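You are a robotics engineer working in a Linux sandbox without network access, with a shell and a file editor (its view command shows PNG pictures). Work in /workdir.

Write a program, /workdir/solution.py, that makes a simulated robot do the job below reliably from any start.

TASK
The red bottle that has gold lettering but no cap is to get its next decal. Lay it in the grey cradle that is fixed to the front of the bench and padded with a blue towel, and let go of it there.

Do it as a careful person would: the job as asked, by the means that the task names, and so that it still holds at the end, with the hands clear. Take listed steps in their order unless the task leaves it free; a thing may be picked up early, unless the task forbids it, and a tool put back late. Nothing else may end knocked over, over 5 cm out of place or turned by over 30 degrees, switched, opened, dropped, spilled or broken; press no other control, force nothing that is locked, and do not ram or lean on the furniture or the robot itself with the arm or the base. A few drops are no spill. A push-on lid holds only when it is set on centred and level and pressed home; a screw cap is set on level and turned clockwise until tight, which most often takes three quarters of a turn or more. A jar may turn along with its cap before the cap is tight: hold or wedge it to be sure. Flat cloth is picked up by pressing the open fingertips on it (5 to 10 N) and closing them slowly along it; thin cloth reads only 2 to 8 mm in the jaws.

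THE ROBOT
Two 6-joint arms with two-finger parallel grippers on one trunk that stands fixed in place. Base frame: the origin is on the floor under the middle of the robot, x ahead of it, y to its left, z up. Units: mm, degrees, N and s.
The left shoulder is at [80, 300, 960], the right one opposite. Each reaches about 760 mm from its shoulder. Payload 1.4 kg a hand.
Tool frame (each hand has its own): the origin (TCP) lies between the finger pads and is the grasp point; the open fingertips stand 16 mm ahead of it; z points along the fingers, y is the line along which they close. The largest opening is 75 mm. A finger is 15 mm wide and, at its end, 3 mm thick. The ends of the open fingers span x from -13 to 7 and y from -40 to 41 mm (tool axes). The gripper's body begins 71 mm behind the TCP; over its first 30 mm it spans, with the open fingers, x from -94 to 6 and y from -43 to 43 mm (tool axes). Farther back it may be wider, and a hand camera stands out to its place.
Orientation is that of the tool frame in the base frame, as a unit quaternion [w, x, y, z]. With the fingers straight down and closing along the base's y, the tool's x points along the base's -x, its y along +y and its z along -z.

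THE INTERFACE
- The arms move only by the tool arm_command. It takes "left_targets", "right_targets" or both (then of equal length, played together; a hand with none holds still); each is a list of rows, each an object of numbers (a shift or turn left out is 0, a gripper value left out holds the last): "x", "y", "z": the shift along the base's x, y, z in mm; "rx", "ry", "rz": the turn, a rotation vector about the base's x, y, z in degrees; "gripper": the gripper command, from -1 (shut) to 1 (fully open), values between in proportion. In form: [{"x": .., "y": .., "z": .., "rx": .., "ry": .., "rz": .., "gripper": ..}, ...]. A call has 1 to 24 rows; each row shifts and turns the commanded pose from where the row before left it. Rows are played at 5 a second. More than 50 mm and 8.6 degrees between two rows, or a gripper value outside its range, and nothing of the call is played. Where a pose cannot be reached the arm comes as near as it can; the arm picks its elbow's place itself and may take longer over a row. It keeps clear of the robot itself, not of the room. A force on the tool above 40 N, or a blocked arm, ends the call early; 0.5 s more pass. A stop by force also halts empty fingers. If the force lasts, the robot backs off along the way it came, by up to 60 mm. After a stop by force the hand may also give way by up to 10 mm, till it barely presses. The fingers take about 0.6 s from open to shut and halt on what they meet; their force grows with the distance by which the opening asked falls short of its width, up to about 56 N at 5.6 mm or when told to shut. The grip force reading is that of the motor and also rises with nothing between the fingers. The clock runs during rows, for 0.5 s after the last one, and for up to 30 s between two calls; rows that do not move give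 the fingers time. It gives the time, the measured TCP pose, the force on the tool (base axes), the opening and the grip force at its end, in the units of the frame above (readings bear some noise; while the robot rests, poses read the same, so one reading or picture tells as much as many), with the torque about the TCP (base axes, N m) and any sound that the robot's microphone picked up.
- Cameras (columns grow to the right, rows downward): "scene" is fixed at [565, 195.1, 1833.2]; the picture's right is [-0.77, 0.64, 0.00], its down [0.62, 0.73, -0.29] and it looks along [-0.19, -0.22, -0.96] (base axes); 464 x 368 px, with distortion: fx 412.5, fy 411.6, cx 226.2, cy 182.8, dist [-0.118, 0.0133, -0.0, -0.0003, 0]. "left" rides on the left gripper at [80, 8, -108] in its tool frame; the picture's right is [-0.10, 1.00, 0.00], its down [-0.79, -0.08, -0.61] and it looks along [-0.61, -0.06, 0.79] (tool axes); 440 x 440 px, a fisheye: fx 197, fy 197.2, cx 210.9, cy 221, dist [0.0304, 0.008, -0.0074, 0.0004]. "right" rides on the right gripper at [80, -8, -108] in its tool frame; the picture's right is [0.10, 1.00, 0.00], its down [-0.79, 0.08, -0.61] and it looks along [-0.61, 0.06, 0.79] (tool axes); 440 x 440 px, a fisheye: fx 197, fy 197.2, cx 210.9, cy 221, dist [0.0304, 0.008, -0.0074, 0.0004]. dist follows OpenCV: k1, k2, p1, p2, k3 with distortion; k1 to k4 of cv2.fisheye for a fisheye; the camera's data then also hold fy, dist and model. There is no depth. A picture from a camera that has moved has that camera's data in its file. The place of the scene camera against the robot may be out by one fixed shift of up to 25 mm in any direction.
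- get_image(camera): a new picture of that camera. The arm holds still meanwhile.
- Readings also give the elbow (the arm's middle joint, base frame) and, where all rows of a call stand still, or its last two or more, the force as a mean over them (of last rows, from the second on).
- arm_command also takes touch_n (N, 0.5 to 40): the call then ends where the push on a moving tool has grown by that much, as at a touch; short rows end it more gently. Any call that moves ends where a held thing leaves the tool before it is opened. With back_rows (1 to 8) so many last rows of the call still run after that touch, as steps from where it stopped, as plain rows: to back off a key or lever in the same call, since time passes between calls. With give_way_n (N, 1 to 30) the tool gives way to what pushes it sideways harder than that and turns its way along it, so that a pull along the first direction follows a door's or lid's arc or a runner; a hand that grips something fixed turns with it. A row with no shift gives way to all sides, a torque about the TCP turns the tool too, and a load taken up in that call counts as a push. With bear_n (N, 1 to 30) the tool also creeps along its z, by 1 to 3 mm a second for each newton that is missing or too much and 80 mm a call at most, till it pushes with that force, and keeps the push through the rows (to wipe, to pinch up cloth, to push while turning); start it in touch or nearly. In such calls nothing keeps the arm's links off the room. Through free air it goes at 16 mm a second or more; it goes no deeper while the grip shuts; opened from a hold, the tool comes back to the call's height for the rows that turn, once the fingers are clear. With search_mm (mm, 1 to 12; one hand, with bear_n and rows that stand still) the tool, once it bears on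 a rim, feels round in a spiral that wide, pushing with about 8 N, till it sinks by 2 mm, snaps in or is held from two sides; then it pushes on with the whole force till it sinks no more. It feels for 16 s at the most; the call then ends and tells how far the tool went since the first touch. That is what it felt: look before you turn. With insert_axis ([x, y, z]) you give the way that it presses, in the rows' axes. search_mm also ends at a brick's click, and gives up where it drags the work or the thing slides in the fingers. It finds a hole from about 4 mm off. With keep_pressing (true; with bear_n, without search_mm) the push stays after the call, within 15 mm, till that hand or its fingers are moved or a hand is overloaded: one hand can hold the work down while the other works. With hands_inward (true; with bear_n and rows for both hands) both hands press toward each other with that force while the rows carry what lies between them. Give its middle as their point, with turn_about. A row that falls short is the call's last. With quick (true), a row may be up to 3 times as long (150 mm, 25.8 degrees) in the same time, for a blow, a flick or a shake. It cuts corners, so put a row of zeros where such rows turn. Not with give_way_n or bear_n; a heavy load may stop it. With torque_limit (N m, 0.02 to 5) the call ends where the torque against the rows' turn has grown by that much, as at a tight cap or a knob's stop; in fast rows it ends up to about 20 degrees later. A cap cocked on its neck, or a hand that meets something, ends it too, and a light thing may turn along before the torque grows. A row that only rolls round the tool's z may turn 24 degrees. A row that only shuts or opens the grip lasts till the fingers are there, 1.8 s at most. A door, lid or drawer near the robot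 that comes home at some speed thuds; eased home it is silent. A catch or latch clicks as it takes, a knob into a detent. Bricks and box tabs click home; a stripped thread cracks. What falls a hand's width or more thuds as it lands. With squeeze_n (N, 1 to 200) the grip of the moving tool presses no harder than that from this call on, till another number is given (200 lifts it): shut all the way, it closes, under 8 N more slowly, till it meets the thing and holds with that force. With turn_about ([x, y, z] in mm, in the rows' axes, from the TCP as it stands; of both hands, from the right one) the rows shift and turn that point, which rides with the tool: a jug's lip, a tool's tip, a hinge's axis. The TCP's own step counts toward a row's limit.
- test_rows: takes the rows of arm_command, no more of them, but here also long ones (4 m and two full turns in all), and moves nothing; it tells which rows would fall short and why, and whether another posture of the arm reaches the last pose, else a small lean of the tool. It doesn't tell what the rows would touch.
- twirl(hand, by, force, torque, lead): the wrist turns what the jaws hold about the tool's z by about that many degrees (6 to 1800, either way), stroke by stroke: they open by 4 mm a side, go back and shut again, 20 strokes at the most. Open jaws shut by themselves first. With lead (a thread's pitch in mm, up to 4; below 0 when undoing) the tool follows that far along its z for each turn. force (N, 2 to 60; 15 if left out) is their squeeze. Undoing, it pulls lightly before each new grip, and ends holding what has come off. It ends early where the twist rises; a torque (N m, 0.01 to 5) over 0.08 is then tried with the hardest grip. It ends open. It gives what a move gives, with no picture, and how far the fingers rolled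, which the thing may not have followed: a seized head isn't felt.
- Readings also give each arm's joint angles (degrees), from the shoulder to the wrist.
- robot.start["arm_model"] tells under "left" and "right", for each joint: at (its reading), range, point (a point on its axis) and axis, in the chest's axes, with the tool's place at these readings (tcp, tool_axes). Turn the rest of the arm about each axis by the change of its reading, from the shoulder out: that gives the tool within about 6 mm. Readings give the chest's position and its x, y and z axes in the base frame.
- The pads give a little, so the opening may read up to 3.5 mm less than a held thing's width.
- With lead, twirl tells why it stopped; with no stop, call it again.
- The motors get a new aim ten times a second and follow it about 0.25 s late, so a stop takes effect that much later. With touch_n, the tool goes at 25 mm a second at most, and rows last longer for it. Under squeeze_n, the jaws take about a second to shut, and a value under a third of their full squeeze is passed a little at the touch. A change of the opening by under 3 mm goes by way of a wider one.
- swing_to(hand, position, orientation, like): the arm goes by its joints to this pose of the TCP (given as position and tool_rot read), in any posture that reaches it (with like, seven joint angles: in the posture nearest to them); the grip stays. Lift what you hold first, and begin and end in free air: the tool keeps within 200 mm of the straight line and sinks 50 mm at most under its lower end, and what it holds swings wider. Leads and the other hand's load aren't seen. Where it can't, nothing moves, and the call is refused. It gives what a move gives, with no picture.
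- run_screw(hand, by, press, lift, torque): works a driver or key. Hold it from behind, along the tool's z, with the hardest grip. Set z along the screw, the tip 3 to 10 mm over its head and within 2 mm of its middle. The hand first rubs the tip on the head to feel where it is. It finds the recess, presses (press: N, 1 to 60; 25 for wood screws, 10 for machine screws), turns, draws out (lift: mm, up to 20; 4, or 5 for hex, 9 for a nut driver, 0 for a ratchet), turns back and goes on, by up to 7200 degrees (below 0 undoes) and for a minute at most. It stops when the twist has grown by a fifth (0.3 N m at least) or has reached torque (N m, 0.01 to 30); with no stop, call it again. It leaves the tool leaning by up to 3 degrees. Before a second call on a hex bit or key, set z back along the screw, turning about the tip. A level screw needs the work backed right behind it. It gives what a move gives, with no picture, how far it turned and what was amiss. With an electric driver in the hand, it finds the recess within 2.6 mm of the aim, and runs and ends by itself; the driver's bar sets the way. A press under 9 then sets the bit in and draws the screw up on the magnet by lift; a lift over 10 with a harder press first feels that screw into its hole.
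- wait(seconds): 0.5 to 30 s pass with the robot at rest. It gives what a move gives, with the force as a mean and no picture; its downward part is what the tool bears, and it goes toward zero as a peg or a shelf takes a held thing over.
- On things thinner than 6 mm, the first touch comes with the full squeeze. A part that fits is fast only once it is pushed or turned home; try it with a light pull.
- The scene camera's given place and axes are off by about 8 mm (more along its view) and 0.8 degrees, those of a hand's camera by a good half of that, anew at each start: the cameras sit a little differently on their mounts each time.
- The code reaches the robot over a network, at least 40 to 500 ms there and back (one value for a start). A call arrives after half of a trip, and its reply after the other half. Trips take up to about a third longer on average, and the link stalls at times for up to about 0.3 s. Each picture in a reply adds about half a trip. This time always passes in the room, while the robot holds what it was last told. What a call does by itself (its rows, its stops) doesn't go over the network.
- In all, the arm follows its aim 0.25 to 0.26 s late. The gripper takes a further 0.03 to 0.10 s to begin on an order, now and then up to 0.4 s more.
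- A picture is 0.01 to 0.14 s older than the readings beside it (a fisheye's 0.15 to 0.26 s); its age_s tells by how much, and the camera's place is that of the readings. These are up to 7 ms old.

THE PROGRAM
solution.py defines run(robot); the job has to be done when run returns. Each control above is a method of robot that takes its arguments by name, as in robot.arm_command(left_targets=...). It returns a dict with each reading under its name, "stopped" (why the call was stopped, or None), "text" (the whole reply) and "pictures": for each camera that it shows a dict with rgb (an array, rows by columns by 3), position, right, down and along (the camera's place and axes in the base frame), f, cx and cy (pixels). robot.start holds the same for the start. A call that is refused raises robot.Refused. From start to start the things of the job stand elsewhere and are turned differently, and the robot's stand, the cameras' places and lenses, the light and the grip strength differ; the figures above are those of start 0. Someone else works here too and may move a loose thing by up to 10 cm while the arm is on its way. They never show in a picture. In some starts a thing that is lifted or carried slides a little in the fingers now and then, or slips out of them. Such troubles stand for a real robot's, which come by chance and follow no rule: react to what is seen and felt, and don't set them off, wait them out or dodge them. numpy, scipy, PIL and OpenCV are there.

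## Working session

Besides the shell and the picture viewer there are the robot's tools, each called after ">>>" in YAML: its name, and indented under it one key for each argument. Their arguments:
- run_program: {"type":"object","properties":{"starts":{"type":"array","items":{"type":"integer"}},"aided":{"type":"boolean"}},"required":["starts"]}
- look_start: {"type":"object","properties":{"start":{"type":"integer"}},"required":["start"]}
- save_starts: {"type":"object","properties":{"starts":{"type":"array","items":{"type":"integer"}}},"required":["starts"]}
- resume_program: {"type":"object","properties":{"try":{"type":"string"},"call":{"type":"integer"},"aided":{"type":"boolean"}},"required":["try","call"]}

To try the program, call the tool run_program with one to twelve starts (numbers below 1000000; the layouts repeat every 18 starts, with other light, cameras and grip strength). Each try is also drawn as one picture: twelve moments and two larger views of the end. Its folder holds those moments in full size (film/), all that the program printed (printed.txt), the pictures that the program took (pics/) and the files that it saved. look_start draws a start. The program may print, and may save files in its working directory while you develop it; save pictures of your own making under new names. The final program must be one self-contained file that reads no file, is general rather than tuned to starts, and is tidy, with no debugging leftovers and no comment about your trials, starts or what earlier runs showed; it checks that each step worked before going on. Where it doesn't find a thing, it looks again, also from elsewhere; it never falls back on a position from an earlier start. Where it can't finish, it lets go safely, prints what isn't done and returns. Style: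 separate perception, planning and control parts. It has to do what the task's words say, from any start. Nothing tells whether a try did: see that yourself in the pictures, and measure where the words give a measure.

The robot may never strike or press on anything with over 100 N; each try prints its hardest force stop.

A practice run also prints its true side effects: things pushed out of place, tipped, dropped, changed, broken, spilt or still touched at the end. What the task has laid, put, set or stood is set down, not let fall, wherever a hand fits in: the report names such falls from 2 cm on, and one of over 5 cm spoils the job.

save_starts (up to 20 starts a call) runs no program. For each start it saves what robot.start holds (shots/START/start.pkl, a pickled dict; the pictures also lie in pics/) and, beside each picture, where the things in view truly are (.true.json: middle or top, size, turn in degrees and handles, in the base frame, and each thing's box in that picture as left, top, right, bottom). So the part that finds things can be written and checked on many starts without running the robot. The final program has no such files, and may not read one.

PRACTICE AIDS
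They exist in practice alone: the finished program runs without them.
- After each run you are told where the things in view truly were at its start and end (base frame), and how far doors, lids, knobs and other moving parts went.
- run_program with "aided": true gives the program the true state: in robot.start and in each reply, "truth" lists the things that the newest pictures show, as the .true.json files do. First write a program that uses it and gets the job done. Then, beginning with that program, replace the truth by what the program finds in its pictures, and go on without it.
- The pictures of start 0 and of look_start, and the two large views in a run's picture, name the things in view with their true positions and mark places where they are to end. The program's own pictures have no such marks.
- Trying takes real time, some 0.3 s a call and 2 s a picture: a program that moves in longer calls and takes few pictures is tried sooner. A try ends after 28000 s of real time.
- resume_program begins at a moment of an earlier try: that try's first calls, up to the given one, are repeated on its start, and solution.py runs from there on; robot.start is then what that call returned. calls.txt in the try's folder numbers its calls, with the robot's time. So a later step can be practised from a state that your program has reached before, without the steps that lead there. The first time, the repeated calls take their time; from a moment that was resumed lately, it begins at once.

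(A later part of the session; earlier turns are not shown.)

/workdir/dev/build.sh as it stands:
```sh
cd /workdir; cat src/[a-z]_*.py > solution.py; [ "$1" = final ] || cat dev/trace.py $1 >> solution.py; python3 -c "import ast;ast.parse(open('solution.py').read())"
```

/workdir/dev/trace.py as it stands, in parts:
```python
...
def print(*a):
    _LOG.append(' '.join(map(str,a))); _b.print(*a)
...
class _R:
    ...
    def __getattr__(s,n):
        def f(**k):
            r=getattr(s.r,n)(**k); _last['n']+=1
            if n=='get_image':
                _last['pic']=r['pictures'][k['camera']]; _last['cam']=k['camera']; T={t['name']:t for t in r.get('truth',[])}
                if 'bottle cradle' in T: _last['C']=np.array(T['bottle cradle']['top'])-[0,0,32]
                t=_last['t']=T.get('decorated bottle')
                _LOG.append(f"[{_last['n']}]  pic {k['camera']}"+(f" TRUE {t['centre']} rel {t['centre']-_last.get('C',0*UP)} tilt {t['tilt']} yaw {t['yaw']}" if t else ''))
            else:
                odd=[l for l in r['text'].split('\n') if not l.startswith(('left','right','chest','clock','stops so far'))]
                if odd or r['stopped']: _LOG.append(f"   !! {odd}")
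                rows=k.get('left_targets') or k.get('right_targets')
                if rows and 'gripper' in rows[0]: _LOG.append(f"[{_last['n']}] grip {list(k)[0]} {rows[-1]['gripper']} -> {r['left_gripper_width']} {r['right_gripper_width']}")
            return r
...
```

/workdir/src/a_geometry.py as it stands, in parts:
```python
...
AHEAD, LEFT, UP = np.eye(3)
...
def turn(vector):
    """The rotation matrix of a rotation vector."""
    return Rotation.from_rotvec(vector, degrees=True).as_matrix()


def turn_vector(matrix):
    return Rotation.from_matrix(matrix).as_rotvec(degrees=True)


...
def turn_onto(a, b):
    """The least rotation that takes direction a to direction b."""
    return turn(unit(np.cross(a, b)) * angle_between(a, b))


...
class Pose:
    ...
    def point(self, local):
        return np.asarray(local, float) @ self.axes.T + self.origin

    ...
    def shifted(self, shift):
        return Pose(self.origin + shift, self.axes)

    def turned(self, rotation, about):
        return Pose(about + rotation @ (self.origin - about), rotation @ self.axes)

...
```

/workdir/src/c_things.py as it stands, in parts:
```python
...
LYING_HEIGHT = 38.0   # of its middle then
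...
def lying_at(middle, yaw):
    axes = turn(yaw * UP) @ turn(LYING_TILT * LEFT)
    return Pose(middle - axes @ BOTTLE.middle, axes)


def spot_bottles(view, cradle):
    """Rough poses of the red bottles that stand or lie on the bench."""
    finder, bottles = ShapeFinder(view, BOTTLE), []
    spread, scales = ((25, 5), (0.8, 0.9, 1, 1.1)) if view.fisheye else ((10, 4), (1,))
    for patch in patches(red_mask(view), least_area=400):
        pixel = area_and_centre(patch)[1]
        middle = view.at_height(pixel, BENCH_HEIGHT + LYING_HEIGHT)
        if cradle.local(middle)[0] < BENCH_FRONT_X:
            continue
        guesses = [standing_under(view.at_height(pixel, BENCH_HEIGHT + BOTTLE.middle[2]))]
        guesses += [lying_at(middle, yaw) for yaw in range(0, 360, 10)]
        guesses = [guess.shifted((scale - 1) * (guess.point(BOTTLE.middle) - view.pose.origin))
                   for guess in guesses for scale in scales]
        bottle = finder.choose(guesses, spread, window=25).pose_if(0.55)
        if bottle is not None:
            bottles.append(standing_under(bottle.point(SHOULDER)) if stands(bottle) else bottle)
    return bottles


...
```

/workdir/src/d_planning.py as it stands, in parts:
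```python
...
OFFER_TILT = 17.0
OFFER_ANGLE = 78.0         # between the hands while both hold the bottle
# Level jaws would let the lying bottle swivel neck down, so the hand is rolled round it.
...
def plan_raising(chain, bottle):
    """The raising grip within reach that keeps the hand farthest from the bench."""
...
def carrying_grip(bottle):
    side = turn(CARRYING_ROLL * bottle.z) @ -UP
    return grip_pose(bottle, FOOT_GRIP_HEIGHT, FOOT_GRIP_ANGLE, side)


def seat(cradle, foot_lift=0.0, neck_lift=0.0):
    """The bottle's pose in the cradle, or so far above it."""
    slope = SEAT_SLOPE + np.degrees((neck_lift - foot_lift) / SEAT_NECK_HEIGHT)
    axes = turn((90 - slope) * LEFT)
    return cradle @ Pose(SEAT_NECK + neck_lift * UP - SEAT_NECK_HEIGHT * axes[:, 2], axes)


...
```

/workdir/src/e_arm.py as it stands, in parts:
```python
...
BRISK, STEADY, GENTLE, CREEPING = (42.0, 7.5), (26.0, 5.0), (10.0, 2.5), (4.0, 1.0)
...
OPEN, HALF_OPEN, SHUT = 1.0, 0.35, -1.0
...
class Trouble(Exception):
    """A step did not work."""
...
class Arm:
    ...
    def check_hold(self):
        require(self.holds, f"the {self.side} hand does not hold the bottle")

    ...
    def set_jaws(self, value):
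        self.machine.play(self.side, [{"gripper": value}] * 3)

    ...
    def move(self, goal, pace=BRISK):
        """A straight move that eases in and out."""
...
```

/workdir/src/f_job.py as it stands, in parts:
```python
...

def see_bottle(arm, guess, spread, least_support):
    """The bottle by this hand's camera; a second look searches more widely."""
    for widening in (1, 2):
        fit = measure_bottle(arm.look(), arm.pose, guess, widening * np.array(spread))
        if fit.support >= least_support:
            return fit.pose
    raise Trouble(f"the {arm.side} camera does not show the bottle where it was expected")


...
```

```bash
cd /workdir && cut -c1-190 runs/012_start3/trace.txt | sed -e 's/ F \[[^]]*\]//' | grep -v ' pic ' | sed -n 7,200p; grep -A40 '>> lay' runs/012_start9/trace.txt | grep fit | cut -c1-190
```

```text
 >> find_bottle
   fit#2 Xchoose 0.95 d [0. 0. 0. 0. 0. 0.] c [501.5 275.8 978.4] tilt 1.6 hd 110
[10] 17.4 l to [ 401.  282. 1145.] err [ 2.6 -1.4  1.9  0.1 -0.3 -0.2] w 74.8 0.0 load 0.0
   fit#3 BOTTLE 0.94 d [-25.6  13.4   9.5  -1.6  -0.2   0.1] c [475.1 293.4 991.5] tilt 1.6 hd 97 | h 257.2 off [-34.3  20.7  60.8] alpha 120.0 side 1.7
   gold 0.114 cap 0.00
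 >> pick_up
[12] 20.5 l to [ 436.  297. 1114.] err [-1.7 -1.3 -0.7 -0.2  0.1 -0.2] w 74.8 0.1 load 0.0
   fit#4 BOTTLE 0.96 d [-3.3  1.8  1.2 -0.2  0.2 -0. ] c [472.2 295.7 992.7] tilt 1.9 hd 90 | h 222.6 off [-10.8   4.6  35.6] alpha 106.9 side 0.1
[14] 24.0 l to [ 472.  299. 1084.] err [-1.   0.7 -6.3  0.   0.9  0.1] w 74.8 0.2 load 0.0
[15] 26.1 l to [ 472.  299. 1084.] err [ 1.6 -0.   5.8  0.  -0.7 -0.1] w 74.8 0.0 load 0.0
[16] 28.1 l to [ 472.  299. 1084.] err [-1.1  0.5 -3.7  0.   0.3  0.1] w 74.8 0.1 load 0.0
[17] 30.0 l to [ 472.  299. 1084.] err [ 0.1 -0.3  2.8 -0.1 -0.   0. ] w 74.8 0.0 load 0.0
[18] 31.7 l to [ 472.  299. 1084.] err [ 0.2  0.6 -1.2  0.  -0.3 -0.1] w 74.8 0.1 load 0.0
   fit#5 BOTTLE 0.86 d [ 0.1  0.9 -1.5  0.1 -0.2 -0. ] c [471.8 296.3 991.2] tilt 1.7 hd 99 | h 193.2 off [ 0.3 -0.2 -1. ] alpha 106.9 side -0.1
[20] grip left_targets -1.0 -> 26.0 75.0
[21] 38.2 l to [ 472.  299. 1152.] err [-1.2  0.4 -0.7 -0.2  0.4  0. ] w 26.0 52.7 load 1.0
 >> hand_over
[22] 41.2 l to [ 579.  232. 1229.] err [-2.6 -1.8  2.6 -0.2 -0.7  0. ] w 25.3 52.7 load 1.0
   fit#6 BOTTLE 0.83 d [ 2.9  0.7 -3.4 -0.1 -2.5  0.6] c [ 559.3  210.6 1141.6] tilt 15.4 hd 63 | h 195.4 off [ 2.2 -0.2 -6.1] alpha 109.3 side -1.1
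[24] 45.9 r to [ 493.  116. 1069.] err [-0.5  0.2  0.3 -0.2  0.1 -0.2] w 75.0 0.1 load 0.0
   fit#7 BOTTLE 0.87 d [ 14.4  -5.9 -30.7  -4.4   3.4  -0.3] c [ 579.6  212.  1107.8] tilt 21.0 hd 60 | h 21.3 off [ 35.5 -13.7 100.9] alpha 70.6 side -0.1
[26] 50.0 r to [ 537.  149. 1022.] err [ 0.5  0.4  1.9 -0.  -0.5 -0. ] w 75.0 0.0 load 0.0
[27] 51.7 r to [ 537.  149. 1022.] err [-1.4  0.1 -1.6 -0.2  0.3 -0. ] w 75.0 0.0 load 0.0
[28] 53.4 r to [ 537.  149. 1022.] err [-0.2  0.1  0.2  0.2 -0.  -0. ] w 75.0 0.1 load 0.0
   fit#8 BOTTLE 0.86 d [ 2.1  1.8  1.  -0.1 -0.5  0.2] c [ 580.6  214.  1108.9] tilt 20.8 hd 62 | h -6.6 off [10.3 -0.9 41.8] alpha 76.1 side 0.6
[30] 56.7 r to [ 564.  183. 1015.] err [-0.3  0.5  2.4  0.4  0.   0.3] w 75.0 0.1 load 0.0
[31] 58.4 r to [ 564.  183. 1015.] err [ 0.4 -0.6  1.8  0.3  0.1 -0.1] w 75.0 0.1 load 0.0
[32] 60.2 r to [ 564.  183. 1015.] err [ 0.3 -0.2  1.6 -0.2 -0.3 -0.1] w 75.0 0.0 load 0.0
   fit#9 BOTTLE 0.82 d [-0.   6.   3.3 -0.1 -0.1  0. ] c [ 580.5  220.2 1112.2] tilt 20.9 hd 62 | h -1.5 off [0.9 3.9 3.6] alpha 75.9 side -0.1
[34] 62.7 r to [ 564.  189. 1019.] err [-0.2  0.5  0.2 -0.2 -0.  -0. ] w 75.0 0.1 load 0.0
   fit#10 BOTTLE 0.84 d [ 0.6 -0.2  0.6  0.2 -0.1  0. ] c [ 580.8  219.7 1112.9] tilt 20.6 hd 62 | h 1.8 off [-0.1 -1.  -0.3] alpha 76.4 side -0.2
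[36] 65.8 r to [ 570.  199. 1050.] err [-0.2  1.3  0.3 -0.1 -0.2 -0.2] w 75.0 0.0 load 0.0
   fit#11 BOTTLE 0.77 d [-1.  -1.4  2.7 -0.3  0.2 -0. ] c [ 580.2  218.7 1115.4] tilt 21.0 hd 62 | h 33.8 off [-0.8 -1.1 -3. ] alpha 75.6 side -0.1
[38] 68.5 r to [ 569.  198. 1053.] err [ 1.4 -0.9 -6.3 -0.1  0.  -0.3] w 75.0 0.0 load 0.0
[39] 70.5 r to [ 569.  198. 1053.] err [-0.1  0.8 -4.7 -0.6  0.6  0.2] w 75.0 0.0 load 0.0
[40] 72.2 r to [ 569.  198. 1053.] err [-0.2 -0.1 -4.6 -0.6  0.4 -0.1] w 75.0 0.1 load 0.0
[41] 73.9 r to [ 569.  198. 1053.] err [-0.   0.7 -1.1  0.1 -0.   0. ] w 75.0 0.0 load 0.0
   fit#12 BOTTLE 0.71 d [ 0.8 -1.6  0.4  0.  -0.   0. ] c [ 581.   217.1 1115.7] tilt 21.0 hd 62 | h 34.2 off [-0.4 -2.1 -1.7] alpha 75.9 side 0.0
[43] grip right_targets -1.0 -> 25.3 70.3
[44] 78.4 r to [ 570.  198. 1052.] err [ 0.2  0.2  1.6 -0.1 -0.  -0.1] w 70.3 52.8 load 0.5
[45] 80.9 l to [ 577.  231. 1220.] err [ 0.3  0.   3.9 -0.5 -0.5  0.1] w 25.3 53.4 load 0.0
[46] 82.6 l to [ 577.  231. 1224.] err [-0.3  0.9 -1.1 -0.   0.1  0.1] w 25.3 52.9 load 0.0
[47] grip left_targets 1.0 -> 74.8 70.3
[48] 88.0 l to [ 504.  276. 1253.] err [ 1.7  2.4 -3.  -0.1  0.3  0.2] w 74.8 0.0 load 0.0
 >> lay_down
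[49] 92.5 r to [ 499.  -26. 1026.] err [-1.6  1.  -3.7 -0.4  0.5  0. ] w 70.0 52.0 load 1.0
   fit#13 Xchoose 0.59 d [0. 0. 0. 0. 0. 0.] c [ 566.5  -25.3 1042. ] tilt 74.7 hd 0 | h 29.9 off [-0.2  0.7 -0.8] alpha 75.5 side -0.5
[51] 96.3 l to [ 540.   92. 1085.] err [ 1.4 -0.8  1.2  0.  -0.2 -0.1] w 74.8 0.1 load 0.0
   fit#14 CRADLE 0.83 d [-28.2  11.7  10.4  -1.7  -0.3   0.8] 
   fit#15 BOTTLE 0.52 d [13.5 -7.4 22.3  1.9  0.2 -6.7] in cradle [ 21.6 -20.5 174.6] tilt 74.5 hd -7.2 seatmiss [12.  8. 87. 13. 30. 80.]
[54] 100.9 r to [481. -13. 981.] err [-1.3  1.7  4.2  0.3 -0.5  0.2] w 70.0 51.5 load 1.0
[55] 102.6 r to [481. -13. 981.] err [ 0.1 -0.1  2.6  0.  -0.7  0.2] w 70.0 51.2 load 1.0
[56] 104.3 r to [481. -13. 981.] err [-1.   0.4  1.5  0.1 -0.  -0. ] w 70.0 51.1 load 1.0
   fit#16 BOTTLE 0.53 d [ 0.1 -8.6  1.2 -0.3  0.5  2.1] in cradle [  7.4  -4.8 129.2] tilt 78.5 hd 2.2 seatmiss [ 5.  9. 48.  0.  2. 30.]
[58] 107.0 r to [479.  -6. 967.] err [-3.2  1.5  1.  -0.2  0.5  0.3] w 70.0 51.9 load 1.0
[59] 108.9 r to [479.  -6. 967.] err [ 1.  -0.5 -0.2  0.  -0.2 -0.1] w 70.0 51.6 load 1.0
   fit#17 BOTTLE 0.58 d [ 0.2 -2.5 -0.4  0.1 -0.4  1.2] in cradle [  6.6  -0.4 111.3] tilt 80.5 hd 1.1 seatmiss [ 6.  2. 34.  0.  1.  9.]
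[61] 113.4 r to [482.  -4. 949.] err [-3.8  1.4 -1.4  0.6  0.8  0.8] w 70.0 51.4 load 1.0
[62] 115.1 r to [482.  -4. 949.] err [-2.8  0.5 -0.9  0.2  0.9  0.7] w 70.0 51.1 load 1.0
[63] 116.8 r to [482.  -4. 949.] err [-3.1  0.6 -1.8  0.1  0.8  0.5] w 70.0 51.4 load 1.0
[64] 118.6 r to [482.  -4. 949.] err [-2.7  0.6 -2.   0.1  0.6  0.4] w 70.0 51.8 load 1.0
[65] 120.3 r to [482.  -4. 949.] err [-2.6  0.7 -1.8  0.1  0.6  0.4] w 70.0 51.6 load 1.0
   fit#18 BOTTLE 0.49 d [ 2.6  4.2 -1.7  0.1 -0.8 -0. ] in cradle [10.4  4.  99.4] tilt 74.9 hd -0.1 seatmiss [ 0.  4. 12.  2.  4.  5.]
[67] 126.1 r to [479.  -8. 937.] err [-0.8  1.2  0.2  0.2  0.3 -0.1] w 70.0 51.1 load 0.0
   fit#19 BOTTLE 0.55 d [ 0.7  0.9  1.   0.1 -0.6  0.1] in cradle [ 9.7  0.9 93.4] tilt 71.9 hd 0.0 seatmiss [1. 1. 1. 0. 1. 3.]
[69] 128.7 r to [479.  -6. 937.] err [-0.5  1.5  0.3  0.1  0.5 -0.2] w 70.0 51.7 load 0.0
[70] grip right_targets 1.0 -> 74.8 75.0
[71] 133.7 r to [448. -78. 982.] err [-1.   0.6 -3.9 -0.2  0.4 -0.2] w 75.1 0.1 load 0.0
 >> check_seat
[72] 135.4 l to [ 540.   92. 1085.] err [ 1.4  0.8 -2.   0.3 -0.  -0. ] w 74.8 0.0 load 0.0
   fit#20 CRADLE 0.85 d [-34.6   9.    6.6  -2.9  -0.5   1.2] 
   fit#21 BOTTLE 0.65 d [ 8.2  7.1  4.1  0.3 -0.2 -1.3] in cradle [17.6  4.3 96. ] tilt 72.3 hd -1.4 seatmiss [8. 7. 4. 8. 2. 5.]
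[75] 141.0 r to [ 447.  -78. 1155.] err [ 0.3  2.6  0.   0.1 -0.1 -0.2] w 75.1 0.1 load 0.0
[76] 143.9 r to [ 310. -300. 1155.] err [-1.5  0.2 -2.1  0.1 -0.2 -0.2] w 75.1 0.1 load 0.0
[77] 147.1 l to [ 501.  110. 1155.] err [-1.   0.2  0.   0.1  0.3 -0.1] w 74.8 0.0 load 0.0
[78] 150.1 l to [ 310.  300. 1155.] err [ 0.3  1.8 -1.1  0.1 -0.3 -0.1] w 74.8 0.2 load 0.0
Done: the bottle lies in the cradle and the hands are clear.
   fit#15 Xchoose 0.57 d [0. 0. 0. 0. 0. 0.] c [ 537.6   -0.4 1036.8] tilt 74.8 hd -1 | h 31.7 off [0.1 0.5 0.3] alpha 76.4 side -0.5
   fit#16 CRADLE 0.81 d [-11.5  -4.3  -9.1   0.6   3.2  -0.6] 
   fit#17 BOTTLE 0.53 d [ 3.2 10.   5.7  0.5  3.2 -3. ] in cradle [ 12.7   4.7 153.7] tilt 77.2 hd -3.2 seatmiss [ 1. 10. 70.  5.  0. 56.]
   fit#18 BOTTLE 0.60 d [ 0.9  0.2  1.8 -0.1  0.1  0.3] in cradle [  8.1   0.8 130.7] tilt 78.3 hd 0.3 seatmiss [ 4.  0. 49.  1.  1. 31.]
   fit#19 BOTTLE 0.58 d [-0.4  1.6 -1.1  0.   0.1 -0.5] in cradle [  6.2   0.7 109.8] tilt 81.0 hd -0.5 seatmiss [ 7.  2. 33.  0.  0.  7.]
   fit#20 BOTTLE 0.55 d [ 4.8  3.9 -3.4  0.4 -2.2 -2.3] in cradle [ 11.9  -0.1 100.3] tilt 73.4 hd -2.4 seatmiss [ 2.  4. 10.  3.  3.  8.]
   fit#21 BOTTLE 0.58 d [-2.6 -4.1  0.6 -0.2  0.4  0.9] in cradle [ 6.9 -2.5 91.2] tilt 72.9 hd 0.9 seatmiss [3. 4. 0. 2. 1. 1.]
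   fit#22 CRADLE 0.85 d [-10.8  -2.   -8.4   0.5   3.4   0. ] 
   fit#23 BOTTLE 0.60 d [-3.1  1.6  0.1  0.3  0.4 -1.4] in cradle [ 6.4 -0.9 90.5] tilt 72.9 hd -1.5 seatmiss [3. 2. 0. 3. 3. 1.]
```

```bash
cd /workdir && cp -r src dev/src_run012 && cat > dev/faults.py <<'E'

# ---- dev fault injection (aided only), chosen by layout
_LAY=[(582,205),(550,247),(660,251),(469,299),(496,242),(620,310),(524,254),(622,323),(498,260),(661,304),(412,217),(518,253),(456,268),(547,242),(539,269),(470,291),(482,291),(419,239)]
def _once(owner,name,repl,times=1):
    get=(lambda: owner[name]) if isinstance(owner,dict) else (lambda: getattr(owner,name))
    orig=get(); n=[0]
    def f(*a,**k):
        n[0]+=1
        return repl(orig,*a,**k) if n[0]<=times else orig(*a,**k)
    owner.__setitem__(name,f) if isinstance(owner,dict) else setattr(owner,name,f)
def _fail(msg): raise Trouble('INJECTED '+msg)
def f_wrong_scene(): _once(globals(),'spot_bottles',lambda o,v,c:[b.shifted(np.array([70,70,0.])) for b in o(v,c)])
def f_wrong_late(d): _once(Job,'pick_up',lambda o,s,b:o(s,b.shifted(np.array(d,float))))
def f_both(): _once(globals(),'pass_on',lambda o,g,t:_fail('both hold'))
def f_lay():
    _once(Job,'steer',lambda o,s,*a,**k:_fail('lay'),4)
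def f_drop_lift():
    def r(o,s): s.left.set_jaws(OPEN); s.left.set_jaws(SHUT); s.left.check_hold()
    _once(Job,'hand_over',r)
def f_drop_offer():
    def r(o,s):
        def q(o2,arm,*a): arm.set_jaws(OPEN); arm.set_jaws(SHUT); arm.check_hold()
        _once(globals(),'see_bottle',q); o(s)
    _once(Job,'hand_over',r)
def f_drop_hover():
    def r(o,s,*a,**k): s.right.set_jaws(OPEN); s.right.set_jaws(OPEN); s.right.set_jaws(SHUT); s.right.check_hold()
    _once(Job,'steer',r)
def f_swivel(n):
    def r(o,s,l):
        s.machine.readings.update(s.machine.robot.arm_command(right_targets=[{'gripper':-1}]*2,squeeze_n=n))
        hover=seat(s.cradle,95,92); s.right.move(carrying_grip(hover),STEADY)
        s.machine.readings.update(s.machine.robot.arm_command(right_targets=[{'gripper':-1}]*2,squeeze_n=200)); o(s,l)
    _once(Job,'lay_down',r)
def f_lying(h):
    def r(o,s):
        arm=s.left; b=lying_at(s.cradle.point([20,330,0])*[1,1,0]+(s.place.origin[2]+LYING_HEIGHT)*UP,h)
        g=plan_raising(arm.chain,b); print('lay plan',g and g.keywords)
        arm.move(g(b,share=1).shifted(40*UP),GENTLE)
        up=g(b,share=1); arm.move(up.turned(turn(-0.2*turn_vector(turn_onto(b.z,UP))),b.origin).shifted(-32*UP),GENTLE); arm.load=0.3
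        s.machine.readings.update(s.machine.robot.arm_command(left_targets=[{'gripper':-1}]*2,squeeze_n=20))
        for sh in (0.7,0.5,0.25,0.02):
            with suppress(Trouble): arm.move(g(b,share=sh).shifted(-28*sh*sh*UP),GENTLE)
        s.machine.readings.update(s.machine.robot.arm_command(left_targets=[{'gripper':0.35}]*3,squeeze_n=200))
        _fail('laid')
    _once(Job,'hand_over',r)
_PLAN={0:f_wrong_scene,1:f_both,4:f_lay,6:f_drop_lift,8:f_drop_offer,11:f_drop_hover,12:lambda:f_swivel(25),
       13:lambda:f_wrong_late((60,-50,0)),14:lambda:f_wrong_late((75,0,0)),16:lambda:f_lying(20),17:lambda:f_lying(100),10:lambda:f_lying(190)}
_run2=run
def run(robot):
    c=[t for t in robot.start['truth'] if t['name']=='decorated bottle'][0]['centre']
    k=int(np.argmin([np.hypot(c[0]-x,c[1]-y) for x,y in _LAY]))
    _PLAN[k](); _run2(robot)
E
cat > dev/tr.sh <<'E'
# usage: tr.sh RUN_startN [from-pattern] [lines]
awk -v p="${2:-find_bottle}" '$0~p{f=1} f' /workdir/runs/$1/trace.txt | sed -e 's/ F \[[^]]*\]//' -e 's/ d \[[^]]*\]//' -e 's/TRUE \[[^]]*\]//' -e 's/  */ /g' -e 's/err \[ *\([^ ]* [^ ]* [^ ]*\)[^]]*\]/e \1/' | awk '{k=$3 $4 $5 $6 $7 $8} /to \[/&&k==p{next} {p=k; print}' | grep -v 'pic [a-z]*$' | head -${3:-60} | cut -c1-170
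E
sh dev/build.sh dev/faults.py
```

```text
(no output)
```

>>> run_program:
  starts: [0,1,4,6,8,14]
  aided: true

```text
start 0: the program ran to its end; ended at 134 s after 69 calls; force stops 0; side effects: none; picture: runs/013_start0/film.png
truly, at the start (base frame, mm): decorated bottle middle [582.0, 205.0, 982.0], turned -18.0 degrees; bottle cradle top [475.0, -106.0, 912.0], turned -90.0 degrees; gold stripe decal middle [391.0, -292.0, 880.0], its own corners [[391.0, -187.0, 880.0], [384.0, -398.0, 880.0], [391.0, -398.0, 880.0], [398.0, -187.0, 880.0]], 100% lying open; small rubber squeegee middle [427.0, -227.0, 883.0], turned -180.0 degrees; blue towel middle [405.0, -97.0, 914.0], its own corners [[453.0, -33.0, 905.0], [455.0, -162.0, 914.0], [452.0, -154.0, 923.0], [445.0, -25.0, 911.0]], 51% lying open; band decal sheet middle [566.0, -339.0, 923.0], its own corners [[449.0, -233.0, 922.0], [433.0, -422.0, 923.0], [682.0, -444.0, 923.0], [698.0, -255.0, 923.0]], 100% lying open; band decal sheet middle [566.0, -346.0, 922.0], its own corners [[444.0, -248.0, 922.0], [439.0, -438.0, 923.0], [688.0, -444.0, 923.0], [693.0, -254.0, 923.0]], 100% lying open; beige tub middle [578.0, -383.0, 899.0], turned -90.0 degrees; black tray middle [608.0, -356.0, 917.0], turned -90.0 degrees; large rubber squeegee middle [549.0, 99.0, 883.0], turned -76.0 degrees; bottle swab middle [556.0, 399.0, 886.0], turned 15.0 degrees; sponge middle [440.0, 600.0, 896.0]; wipe sachet middle [619.0, 456.0, 882.0]; drinking flask middle [575.0, 515.0, 989.0], turned -90.0 degrees; seal decal middle [648.0, -184.0, 936.0], its own corners [[625.0, -178.0, 937.0], [642.0, -207.0, 936.0], [671.0, -190.0, 937.0], [654.0, -161.0, 936.0]], 100% lying open; stripe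 decal sheet middle [675.0, -358.0, 922.0], its own corners [[589.0, -250.0, 922.0], [601.0, -475.0, 922.0], [761.0, -466.0, 922.0], [749.0, -242.0, 922.0]], 100% lying open
truly, at the end (base frame, mm): decorated bottle middle [480.0, -104.0, 970.0], turned -75.0 degrees; bottle cradle top [475.0, -106.0, 912.0], turned -90.0 degrees; gold stripe decal middle [391.0, -292.0, 880.0], its own corners [[391.0, -187.0, 880.0], [384.0, -398.0, 880.0], [391.0, -398.0, 880.0], [398.0, -187.0, 880.0]], 100% lying open; small rubber squeegee middle [427.0, -227.0, 883.0], turned -180.0 degrees; blue towel middle [405.0, -97.0, 914.0], its own corners [[453.0, -34.0, 905.0], [455.0, -162.0, 914.0], [453.0, -155.0, 923.0], [444.0, -25.0, 912.0]], 52% lying open; lid middle [575.0, 515.0, 1090.0], turned -90.0 degrees; band decal sheet middle [566.0, -339.0, 923.0], its own corners [[449.0, -233.0, 922.0], [433.0, -422.0, 923.0], [682.0, -444.0, 923.0], [698.0, -255.0, 923.0]], 100% lying open; band decal sheet middle [566.0, -346.0, 922.0], its own corners [[444.0, -248.0, 922.0], [439.0, -438.0, 923.0], [688.0, -444.0, 923.0], [693.0, -254.0, 923.0]], 100% lying open; beige tub middle [578.0, -383.0, 899.0], turned -90.0 degrees; drinking flask middle [575.0, 515.0, 989.0], turned -90.0 degrees; black tray middle [608.0, -356.0, 917.0], turned -90.0 degrees; large rubber squeegee middle [549.0, 99.0, 883.0], turned -76.0 degrees; bottle swab middle [556.0, 399.0, 886.0], turned 15.0 degrees; seal decal middle [648.0, -184.0, 936.0], its own corners [[625.0, -178.0, 937.0], [642.0, -207.0, 936.0], [671.0, -190.0, 937.0], [654.0, -161.0, 936.0]], 100% lying open; wipe sachet middle [619.0, 456.0, 882.0]; stripe decal sheet middle [675.0, -358.0, 922.0], its own corners [[589.0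, -250.0, 922.0], [601.0, -475.0, 922.0], [761.0, -466.0, 922.0], [749.0, -242.0, 922.0]], 100% lying open
Done: the bottle lies in the cradle and the hands are clear.

start 1: the program ran to its end; ended at 166 s after 108 calls; force stops 0; side effects: none; picture: runs/013_start1/film.png
truly, at the start (base frame, mm): decorated bottle middle [550.0, 247.0, 982.0], turned 14.0 degrees; bottle cradle top [475.0, -106.0, 912.0], turned -90.0 degrees; gold stripe decal middle [391.0, -292.0, 880.0], its own corners [[391.0, -187.0, 880.0], [384.0, -398.0, 880.0], [391.0, -398.0, 880.0], [398.0, -187.0, 880.0]], 100% lying open; small rubber squeegee middle [427.0, -227.0, 883.0], turned -180.0 degrees; blue towel middle [405.0, -97.0, 914.0], its own corners [[453.0, -33.0, 905.0], [455.0, -162.0, 914.0], [452.0, -154.0, 923.0], [445.0, -25.0, 911.0]], 51% lying open; band decal sheet middle [566.0, -339.0, 923.0], its own corners [[449.0, -233.0, 922.0], [433.0, -422.0, 923.0], [682.0, -444.0, 923.0], [698.0, -255.0, 923.0]], 100% lying open; band decal sheet middle [566.0, -346.0, 922.0], its own corners [[444.0, -248.0, 922.0], [439.0, -438.0, 923.0], [688.0, -444.0, 923.0], [693.0, -254.0, 923.0]], 100% lying open; beige tub middle [578.0, -383.0, 899.0], turned -90.0 degrees; black tray middle [608.0, -356.0, 917.0], turned -90.0 degrees; large rubber squeegee middle [549.0, 99.0, 883.0], turned -76.0 degrees; bottle swab middle [556.0, 399.0, 886.0], turned 15.0 degrees; sponge middle [440.0, 600.0, 896.0]; drinking flask middle [575.0, 515.0, 989.0], turned -90.0 degrees; seal decal middle [648.0, -184.0, 936.0], its own corners [[625.0, -178.0, 937.0], [642.0, -207.0, 936.0], [671.0, -190.0, 937.0], [654.0, -161.0, 936.0]], 100% lying open; stripe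 decal sheet middle [675.0, -358.0, 922.0], its own corners [[589.0, -250.0, 922.0], [601.0, -475.0, 922.0], [761.0, -466.0, 922.0], [749.0, -242.0, 922.0]], 100% lying open; pink tub middle [690.0, -177.0, 906.0], turned -101.0 degrees
truly, at the end (base frame, mm): decorated bottle middle [485.0, -108.0, 971.0], turned -15.0 degrees; bottle cradle top [475.0, -106.0, 912.0], turned -90.0 degrees; gold stripe decal middle [391.0, -292.0, 880.0], its own corners [[391.0, -187.0, 880.0], [384.0, -398.0, 880.0], [391.0, -398.0, 880.0], [398.0, -187.0, 880.0]], 100% lying open; small rubber squeegee middle [427.0, -227.0, 883.0], turned -180.0 degrees; blue towel middle [405.0, -97.0, 914.0], its own corners [[454.0, -34.0, 905.0], [455.0, -162.0, 914.0], [452.0, -155.0, 923.0], [444.0, -25.0, 912.0]], 51% lying open; lid middle [575.0, 515.0, 1090.0], turned -90.0 degrees; band decal sheet middle [566.0, -339.0, 923.0], its own corners [[449.0, -233.0, 922.0], [433.0, -422.0, 923.0], [682.0, -444.0, 923.0], [698.0, -255.0, 923.0]], 100% lying open; band decal sheet middle [566.0, -346.0, 922.0], its own corners [[444.0, -248.0, 922.0], [439.0, -438.0, 923.0], [688.0, -444.0, 923.0], [693.0, -254.0, 923.0]], 100% lying open; beige tub middle [578.0, -383.0, 899.0], turned -90.0 degrees; drinking flask middle [575.0, 515.0, 989.0], turned -90.0 degrees; black tray middle [608.0, -356.0, 917.0], turned -90.0 degrees; bottle swab middle [556.0, 399.0, 886.0], turned 15.0 degrees; large rubber squeegee middle [549.0, 99.0, 883.0], turned -76.0 degrees; seal decal middle [648.0, -184.0, 936.0], its own corners [[625.0, -178.0, 937.0], [642.0, -207.0, 936.0], [671.0, -190.0, 937.0], [654.0, -161.0, 936.0]], 100% lying open; stripe decal sheet middle [675.0, -358.0, 922.0], its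 own corners [[589.0, -250.0, 922.0], [601.0, -475.0, 922.0], [761.0, -466.0, 922.0], [749.0, -242.0, 922.0]], 100% lying open; wipe sachet middle [619.0, 456.0, 882.0]
Starting over: INJECTED both hold.
Done: the bottle lies in the cradle and the hands are clear.

start 4: the program ran to its end; ended at 650 s after 392 calls; force stops 0; side effects: none; picture: runs/013_start4/film.png
truly, at the start (base frame, mm): decorated bottle middle [496.0, 242.0, 982.0], turned 163.0 degrees; bottle cradle top [425.0, -106.0, 912.0], turned -90.0 degrees; gold stripe decal middle [341.0, -292.0, 880.0], its own corners [[341.0, -187.0, 880.0], [334.0, -398.0, 880.0], [341.0, -398.0, 880.0], [348.0, -187.0, 880.0]], 100% lying open; drinking flask middle [525.0, 515.0, 989.0], turned -90.0 degrees; bottle swab middle [506.0, 399.0, 886.0], turned 15.0 degrees; lid middle [525.0, 515.0, 1090.0], turned -90.0 degrees; small rubber squeegee middle [377.0, -227.0, 883.0], turned -180.0 degrees; large rubber squeegee middle [499.0, 99.0, 883.0], turned -76.0 degrees; band decal sheet middle [516.0, -346.0, 922.0], its own corners [[394.0, -248.0, 922.0], [389.0, -438.0, 923.0], [638.0, -444.0, 923.0], [643.0, -254.0, 923.0]], 100% lying open; band decal sheet middle [516.0, -339.0, 923.0], its own corners [[399.0, -233.0, 922.0], [383.0, -422.0, 923.0], [632.0, -444.0, 923.0], [648.0, -255.0, 923.0]], 100% lying open; beige tub middle [528.0, -383.0, 899.0], turned -90.0 degrees; sponge middle [390.0, 600.0, 896.0]; wipe sachet middle [569.0, 456.0, 882.0]; black tray middle [558.0, -356.0, 917.0], turned -90.0 degrees; blue towel middle [355.0, -97.0, 914.0], its own corners [[403.0, -33.0, 905.0], [405.0, -162.0, 914.0], [402.0, -154.0, 923.0], [395.0, -25.0, 911.0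]], 51% lying open; stripe decal sheet middle [625.0, -358.0, 922.0], its own corners [[539.0, -250.0, 922.0], [551.0, -475.0, 922.0], [711.0, -466.0, 922.0], [699.0, -242.0, 922.0]], 100% lying open
truly, at the end (base frame, mm): decorated bottle middle [487.0, 240.0, 982.0], turned 165.0 degrees; bottle cradle top [425.0, -106.0, 912.0], turned -90.0 degrees; gold stripe decal middle [341.0, -292.0, 880.0], its own corners [[341.0, -187.0, 880.0], [334.0, -398.0, 880.0], [341.0, -398.0, 880.0], [348.0, -187.0, 880.0]], 100% lying open; small rubber squeegee middle [377.0, -227.0, 883.0], turned -180.0 degrees; lid middle [525.0, 515.0, 1090.0], turned -90.0 degrees; band decal sheet middle [516.0, -339.0, 923.0], its own corners [[399.0, -233.0, 922.0], [383.0, -422.0, 923.0], [632.0, -444.0, 923.0], [648.0, -255.0, 923.0]], 100% lying open; blue towel middle [355.0, -97.0, 914.0], its own corners [[403.0, -33.0, 905.0], [405.0, -162.0, 914.0], [402.0, -154.0, 923.0], [395.0, -25.0, 911.0]], 51% lying open; band decal sheet middle [516.0, -346.0, 922.0], its own corners [[394.0, -248.0, 922.0], [389.0, -438.0, 923.0], [638.0, -444.0, 923.0], [643.0, -254.0, 923.0]], 100% lying open; beige tub middle [528.0, -383.0, 899.0], turned -90.0 degrees; drinking flask middle [525.0, 515.0, 989.0], turned -90.0 degrees; black tray middle [558.0, -356.0, 917.0], turned -90.0 degrees; bottle swab middle [506.0, 399.0, 886.0], turned 15.0 degrees; seal decal middle [598.0, -184.0, 936.0], its own corners [[575.0, -178.0, 937.0], [592.0, -207.0, 936.0], [621.0, -190.0, 937.0], [604.0, -161.0, 936.0]], 100% lying open; large rubber squeegee middle [499.0, 99.0, 883.0], turned -76.0 degrees; sponge middle [390.0, 600.0, 896.0]; stripe decal sheet middle [625.0, -358.0, 922.0], its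 own corners [[539.0, -250.0, 922.0], [551.0, -475.0, 922.0], [711.0, -466.0, 922.0], [699.0, -242.0, 922.0]], 100% lying open
Starting over: INJECTED lay.
Starting over: the right hand does not get to the bottle.
Starting over: the right hand does not get to the bottle.
Starting over: the right hand does not get to the bottle.
Starting over: the right hand does not get to the bottle.
Starting over: the right hand does not get to the bottle.
Not done: the bottle is not known to lie in the cradle, since none of 6 attempts worked.

start 6: the program ran to its end; ended at 253 s after 124 calls; force stops 0; side effects: work bottle was dropped, not set down; decorated bottle was let fall 12 cm into its place; picture: runs/013_start6/film.png
truly, at the start (base frame, mm): decorated bottle middle [524.0, 254.0, 982.0], turned -92.0 degrees; bottle cradle top [475.0, -56.0, 912.0], turned -90.0 degrees; gold stripe decal middle [391.0, -242.0, 880.0], its own corners [[391.0, -137.0, 880.0], [384.0, -348.0, 880.0], [391.0, -348.0, 880.0], [398.0, -137.0, 880.0]], 100% lying open; small rubber squeegee middle [427.0, -177.0, 883.0], turned -180.0 degrees; band decal sheet middle [566.0, -289.0, 923.0], its own corners [[449.0, -183.0, 922.0], [433.0, -372.0, 923.0], [682.0, -394.0, 923.0], [698.0, -205.0, 923.0]], 100% lying open; band decal sheet middle [566.0, -296.0, 922.0], its own corners [[444.0, -198.0, 922.0], [439.0, -388.0, 923.0], [688.0, -394.0, 923.0], [693.0, -204.0, 923.0]], 100% lying open; blue towel middle [405.0, -47.0, 914.0], its own corners [[453.0, 17.0, 905.0], [455.0, -112.0, 914.0], [452.0, -104.0, 923.0], [445.0, 25.0, 911.0]], 51% lying open; beige tub middle [578.0, -333.0, 899.0], turned -90.0 degrees; large rubber squeegee middle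 [549.0, 149.0, 883.0], turned -76.0 degrees; black tray middle [608.0, -306.0, 917.0], turned -90.0 degrees; bottle swab middle [556.0, 449.0, 886.0], turned 15.0 degrees; stripe decal sheet middle [675.0, -308.0, 922.0], its own corners [[589.0, -200.0, 922.0], [601.0, -425.0, 922.0], [761.0, -416.0, 922.0], [749.0, -192.0, 922.0]], 100% lying open; wipe sachet middle [619.0, 506.0, 882.0]; sponge middle [440.0, 650.0, 896.0]; seal decal middle [648.0, -134.0, 936.0], its own corners [[625.0, -128.0, 937.0], [642.0, -157.0, 936.0], [671.0, -140.0, 937.0], [654.0, -111.0, 936.0]], 100% lying open; drinking flask middle [575.0, 565.0, 989.0], turned -90.0 degrees
truly, at the end (base frame, mm): decorated bottle middle [660.0, 258.0, 919.0], turned -90.0 degrees; bottle cradle top [475.0, -56.0, 912.0], turned -90.0 degrees; gold stripe decal middle [391.0, -242.0, 880.0], its own corners [[391.0, -137.0, 880.0], [384.0, -348.0, 880.0], [391.0, -348.0, 880.0], [398.0, -137.0, 880.0]], 100% lying open; small rubber squeegee middle [427.0, -177.0, 883.0], turned -180.0 degrees; band decal sheet middle [566.0, -289.0, 923.0], its own corners [[449.0, -183.0, 922.0], [433.0, -372.0, 923.0], [682.0, -394.0, 923.0], [698.0, -205.0, 923.0]], 100% lying open; band decal sheet middle [566.0, -296.0, 922.0], its own corners [[444.0, -198.0, 922.0], [439.0, -388.0, 923.0], [688.0, -394.0, 923.0], [693.0, -204.0, 923.0]], 100% lying open; blue towel middle [405.0, -47.0, 914.0], its own corners [[453.0, 17.0, 905.0], [455.0, -112.0, 914.0], [452.0, -104.0, 923.0], [445.0, 25.0, 911.0]], 51% lying open; beige tub middle [578.0, -333.0, 899.0], turned -90.0 degrees; lid middle [575.0, 565.0, 1090.0], turned -90.0 degrees; black tray middle [608.0, -306.0, 917.0], turned -90.0 degrees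; large rubber squeegee middle [549.0, 149.0, 883.0], turned -76.0 degrees; drinking flask middle [575.0, 565.0, 989.0], turned -90.0 degrees; bottle swab middle [556.0, 449.0, 886.0], turned 15.0 degrees; stripe decal sheet middle [675.0, -308.0, 922.0], its own corners [[589.0, -200.0, 922.0], [601.0, -425.0, 922.0], [761.0, -416.0, 922.0], [749.0, -192.0, 922.0]], 100% lying open; seal decal middle [648.0, -134.0, 936.0], its own corners [[625.0, -128.0, 937.0], [642.0, -157.0, 936.0], [671.0, -140.0, 937.0], [654.0, -111.0, 936.0]], 100% lying open
Starting over: the left hand does not hold the bottle.
Starting over: the bottle lies with its neck out of reach.
Starting over: the bottle lies with its neck out of reach.
Starting over: the bottle lies with its neck out of reach.
Starting over: the bottle lies with its neck out of reach.
Starting over: the bottle lies with its neck out of reach.
Not done: the bottle is not known to lie in the cradle, since none of 6 attempts worked.

start 8: the program ran to its end; ended at 149 s after 95 calls; force stops 0; side effects: none; picture: runs/013_start8/film.png
truly, at the start (base frame, mm): decorated bottle middle [498.0, 260.0, 982.0], turned -3.0 degrees; bottle cradle top [475.0, -106.0, 912.0], turned -90.0 degrees; gold stripe decal middle [391.0, -292.0, 880.0], its own corners [[391.0, -187.0, 880.0], [384.0, -398.0, 880.0], [391.0, -398.0, 880.0], [398.0, -187.0, 880.0]], 100% lying open; small rubber squeegee middle [427.0, -227.0, 883.0], turned -180.0 degrees; blue towel middle [405.0, -97.0, 914.0], its own corners [[453.0, -33.0, 905.0], [455.0, -162.0, 914.0], [452.0, -154.0, 923.0], [445.0, -25.0, 911.0]], 51% lying open; band decal sheet middle [566.0, -339.0, 923.0], its own corners [[449.0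, -233.0, 922.0], [433.0, -422.0, 923.0], [682.0, -444.0, 923.0], [698.0, -255.0, 923.0]], 100% lying open; band decal sheet middle [566.0, -346.0, 922.0], its own corners [[444.0, -248.0, 922.0], [439.0, -438.0, 923.0], [688.0, -444.0, 923.0], [693.0, -254.0, 923.0]], 100% lying open; beige tub middle [578.0, -383.0, 899.0], turned -90.0 degrees; black tray middle [608.0, -356.0, 917.0], turned -90.0 degrees; large rubber squeegee middle [549.0, 99.0, 883.0], turned -76.0 degrees; bottle swab middle [556.0, 399.0, 886.0], turned 15.0 degrees; sponge middle [440.0, 600.0, 896.0]; wipe sachet middle [619.0, 456.0, 882.0]; drinking flask middle [575.0, 515.0, 989.0], turned -90.0 degrees; seal decal middle [648.0, -184.0, 936.0], its own corners [[625.0, -178.0, 937.0], [642.0, -207.0, 936.0], [671.0, -190.0, 937.0], [654.0, -161.0, 936.0]], 100% lying open; stripe decal sheet middle [675.0, -358.0, 922.0], its own corners [[589.0, -250.0, 922.0], [601.0, -475.0, 922.0], [761.0, -466.0, 922.0], [749.0, -242.0, 922.0]], 100% lying open
truly, at the end (base frame, mm): decorated bottle middle [480.0, -105.0, 970.0], turned -66.0 degrees; bottle cradle top [475.0, -106.0, 912.0], turned -90.0 degrees; gold stripe decal middle [391.0, -292.0, 880.0], its own corners [[391.0, -187.0, 880.0], [384.0, -398.0, 880.0], [391.0, -398.0, 880.0], [398.0, -187.0, 880.0]], 100% lying open; small rubber squeegee middle [427.0, -227.0, 883.0], turned -180.0 degrees; blue towel middle [405.0, -97.0, 914.0], its own corners [[454.0, -34.0, 905.0], [455.0, -162.0, 913.0], [453.0, -155.0, 923.0], [444.0, -25.0, 912.0]], 51% lying open; lid middle [575.0, 515.0, 1090.0], turned -90.0 degrees; band decal sheet middle [566.0, -339.0, 923.0], its own corners [[449.0, -233.0, 922.0], [433.0, -422.0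, 923.0], [682.0, -444.0, 923.0], [698.0, -255.0, 923.0]], 100% lying open; band decal sheet middle [566.0, -346.0, 922.0], its own corners [[444.0, -248.0, 922.0], [439.0, -438.0, 923.0], [688.0, -444.0, 923.0], [693.0, -254.0, 923.0]], 100% lying open; beige tub middle [578.0, -383.0, 899.0], turned -90.0 degrees; black tray middle [608.0, -356.0, 917.0], turned -90.0 degrees; drinking flask middle [575.0, 515.0, 989.0], turned -90.0 degrees; large rubber squeegee middle [549.0, 99.0, 883.0], turned -76.0 degrees; bottle swab middle [556.0, 399.0, 886.0], turned 15.0 degrees; seal decal middle [648.0, -184.0, 936.0], its own corners [[625.0, -178.0, 937.0], [642.0, -207.0, 936.0], [671.0, -190.0, 937.0], [654.0, -161.0, 936.0]], 100% lying open; stripe decal sheet middle [675.0, -358.0, 922.0], its own corners [[589.0, -250.0, 922.0], [601.0, -475.0, 922.0], [761.0, -466.0, 922.0], [749.0, -242.0, 922.0]], 100% lying open; wipe sachet middle [619.0, 456.0, 882.0]
Starting over: the left hand does not hold the bottle.
Done: the bottle lies in the cradle and the hands are clear.

start 14: the program ran to its end; ended at 134 s after 91 calls; force stops 0; side effects: none; picture: runs/013_start14/film.png
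truly, at the start (base frame, mm): decorated bottle middle [539.0, 269.0, 982.0], turned 38.0 degrees; bottle cradle top [525.0, -56.0, 912.0], turned -90.0 degrees; gold stripe decal middle [441.0, -242.0, 880.0], its own corners [[441.0, -137.0, 880.0], [434.0, -348.0, 880.0], [441.0, -348.0, 880.0], [448.0, -137.0, 880.0]], 100% lying open; small rubber squeegee middle [477.0, -177.0, 883.0], turned -180.0 degrees; blue towel middle [455.0, -47.0, 914.0], its own corners [[503.0, 17.0, 905.0], [505.0, -112.0, 914.0], [502.0, -104.0, 923.0], [495.0, 25.0, 911.0]], 51% lying open; band decal sheet middle [616.0, -289.0, 923.0], its own corners [[499.0, -183.0, 922.0], [483.0, -372.0, 923.0], [732.0, -394.0, 923.0], [748.0, -205.0, 923.0]], 100% lying open; band decal sheet middle [616.0, -296.0, 922.0], its own corners [[494.0, -198.0, 922.0], [489.0, -388.0, 923.0], [738.0, -394.0, 923.0], [743.0, -204.0, 923.0]], 100% lying open; beige tub middle [628.0, -333.0, 899.0], turned -90.0 degrees; large rubber squeegee middle [599.0, 149.0, 883.0], turned -76.0 degrees; black tray middle [658.0, -306.0, 917.0], turned -90.0 degrees; bottle swab middle [606.0, 449.0, 886.0], turned 15.0 degrees; sponge middle [490.0, 650.0, 896.0]; wipe sachet middle [669.0, 506.0, 882.0]; stripe decal sheet middle [725.0, -308.0, 922.0], its own corners [[639.0, -200.0, 922.0], [651.0, -425.0, 922.0], [811.0, -416.0, 922.0], [799.0, -192.0, 922.0]], 100% lying open; drinking flask middle [625.0, 565.0, 989.0], turned -90.0 degrees; seal decal middle [698.0, -134.0, 936.0], its own corners [[675.0, -128.0, 937.0], [692.0, -157.0, 936.0], [721.0, -140.0, 937.0], [704.0, -111.0, 936.0]], 100% lying open
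truly, at the end (base frame, mm): decorated bottle middle [533.0, -56.0, 971.0], turned 44.0 degrees; bottle cradle top [525.0, -56.0, 912.0], turned -90.0 degrees; gold stripe decal middle [441.0, -242.0, 880.0], its own corners [[441.0, -137.0, 880.0], [434.0, -348.0, 880.0], [441.0, -348.0, 880.0], [448.0, -137.0, 880.0]], 100% lying open; small rubber squeegee middle [477.0, -177.0, 883.0], turned -180.0 degrees; blue towel middle [455.0, -47.0, 914.0], its own corners [[504.0, 16.0, 905.0], [505.0, -112.0, 914.0], [503.0, -105.0, 923.0], [494.0, 24.0, 912.0]], 51% lying open; band decal sheet middle [616.0, -289.0, 923.0], its own corners [[499.0, -183.0, 922.0], [483.0, -372.0, 923.0], [732.0, -394.0, 923.0], [748.0, -205.0, 923.0]], 100% lying open; band decal sheet middle [616.0, -296.0, 922.0], its own corners [[494.0, -198.0, 922.0], [489.0, -388.0, 923.0], [738.0, -394.0, 923.0], [743.0, -204.0, 923.0]], 100% lying open; beige tub middle [628.0, -333.0, 899.0], turned -90.0 degrees; lid middle [625.0, 565.0, 1090.0], turned -90.0 degrees; black tray middle [658.0, -306.0, 917.0], turned -90.0 degrees; large rubber squeegee middle [599.0, 149.0, 883.0], turned -76.0 degrees; drinking flask middle [625.0, 565.0, 989.0], turned -90.0 degrees
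Starting over: the left camera does not show the bottle where it was expected.
Done: the bottle lies in the cradle and the hands are clear.
```

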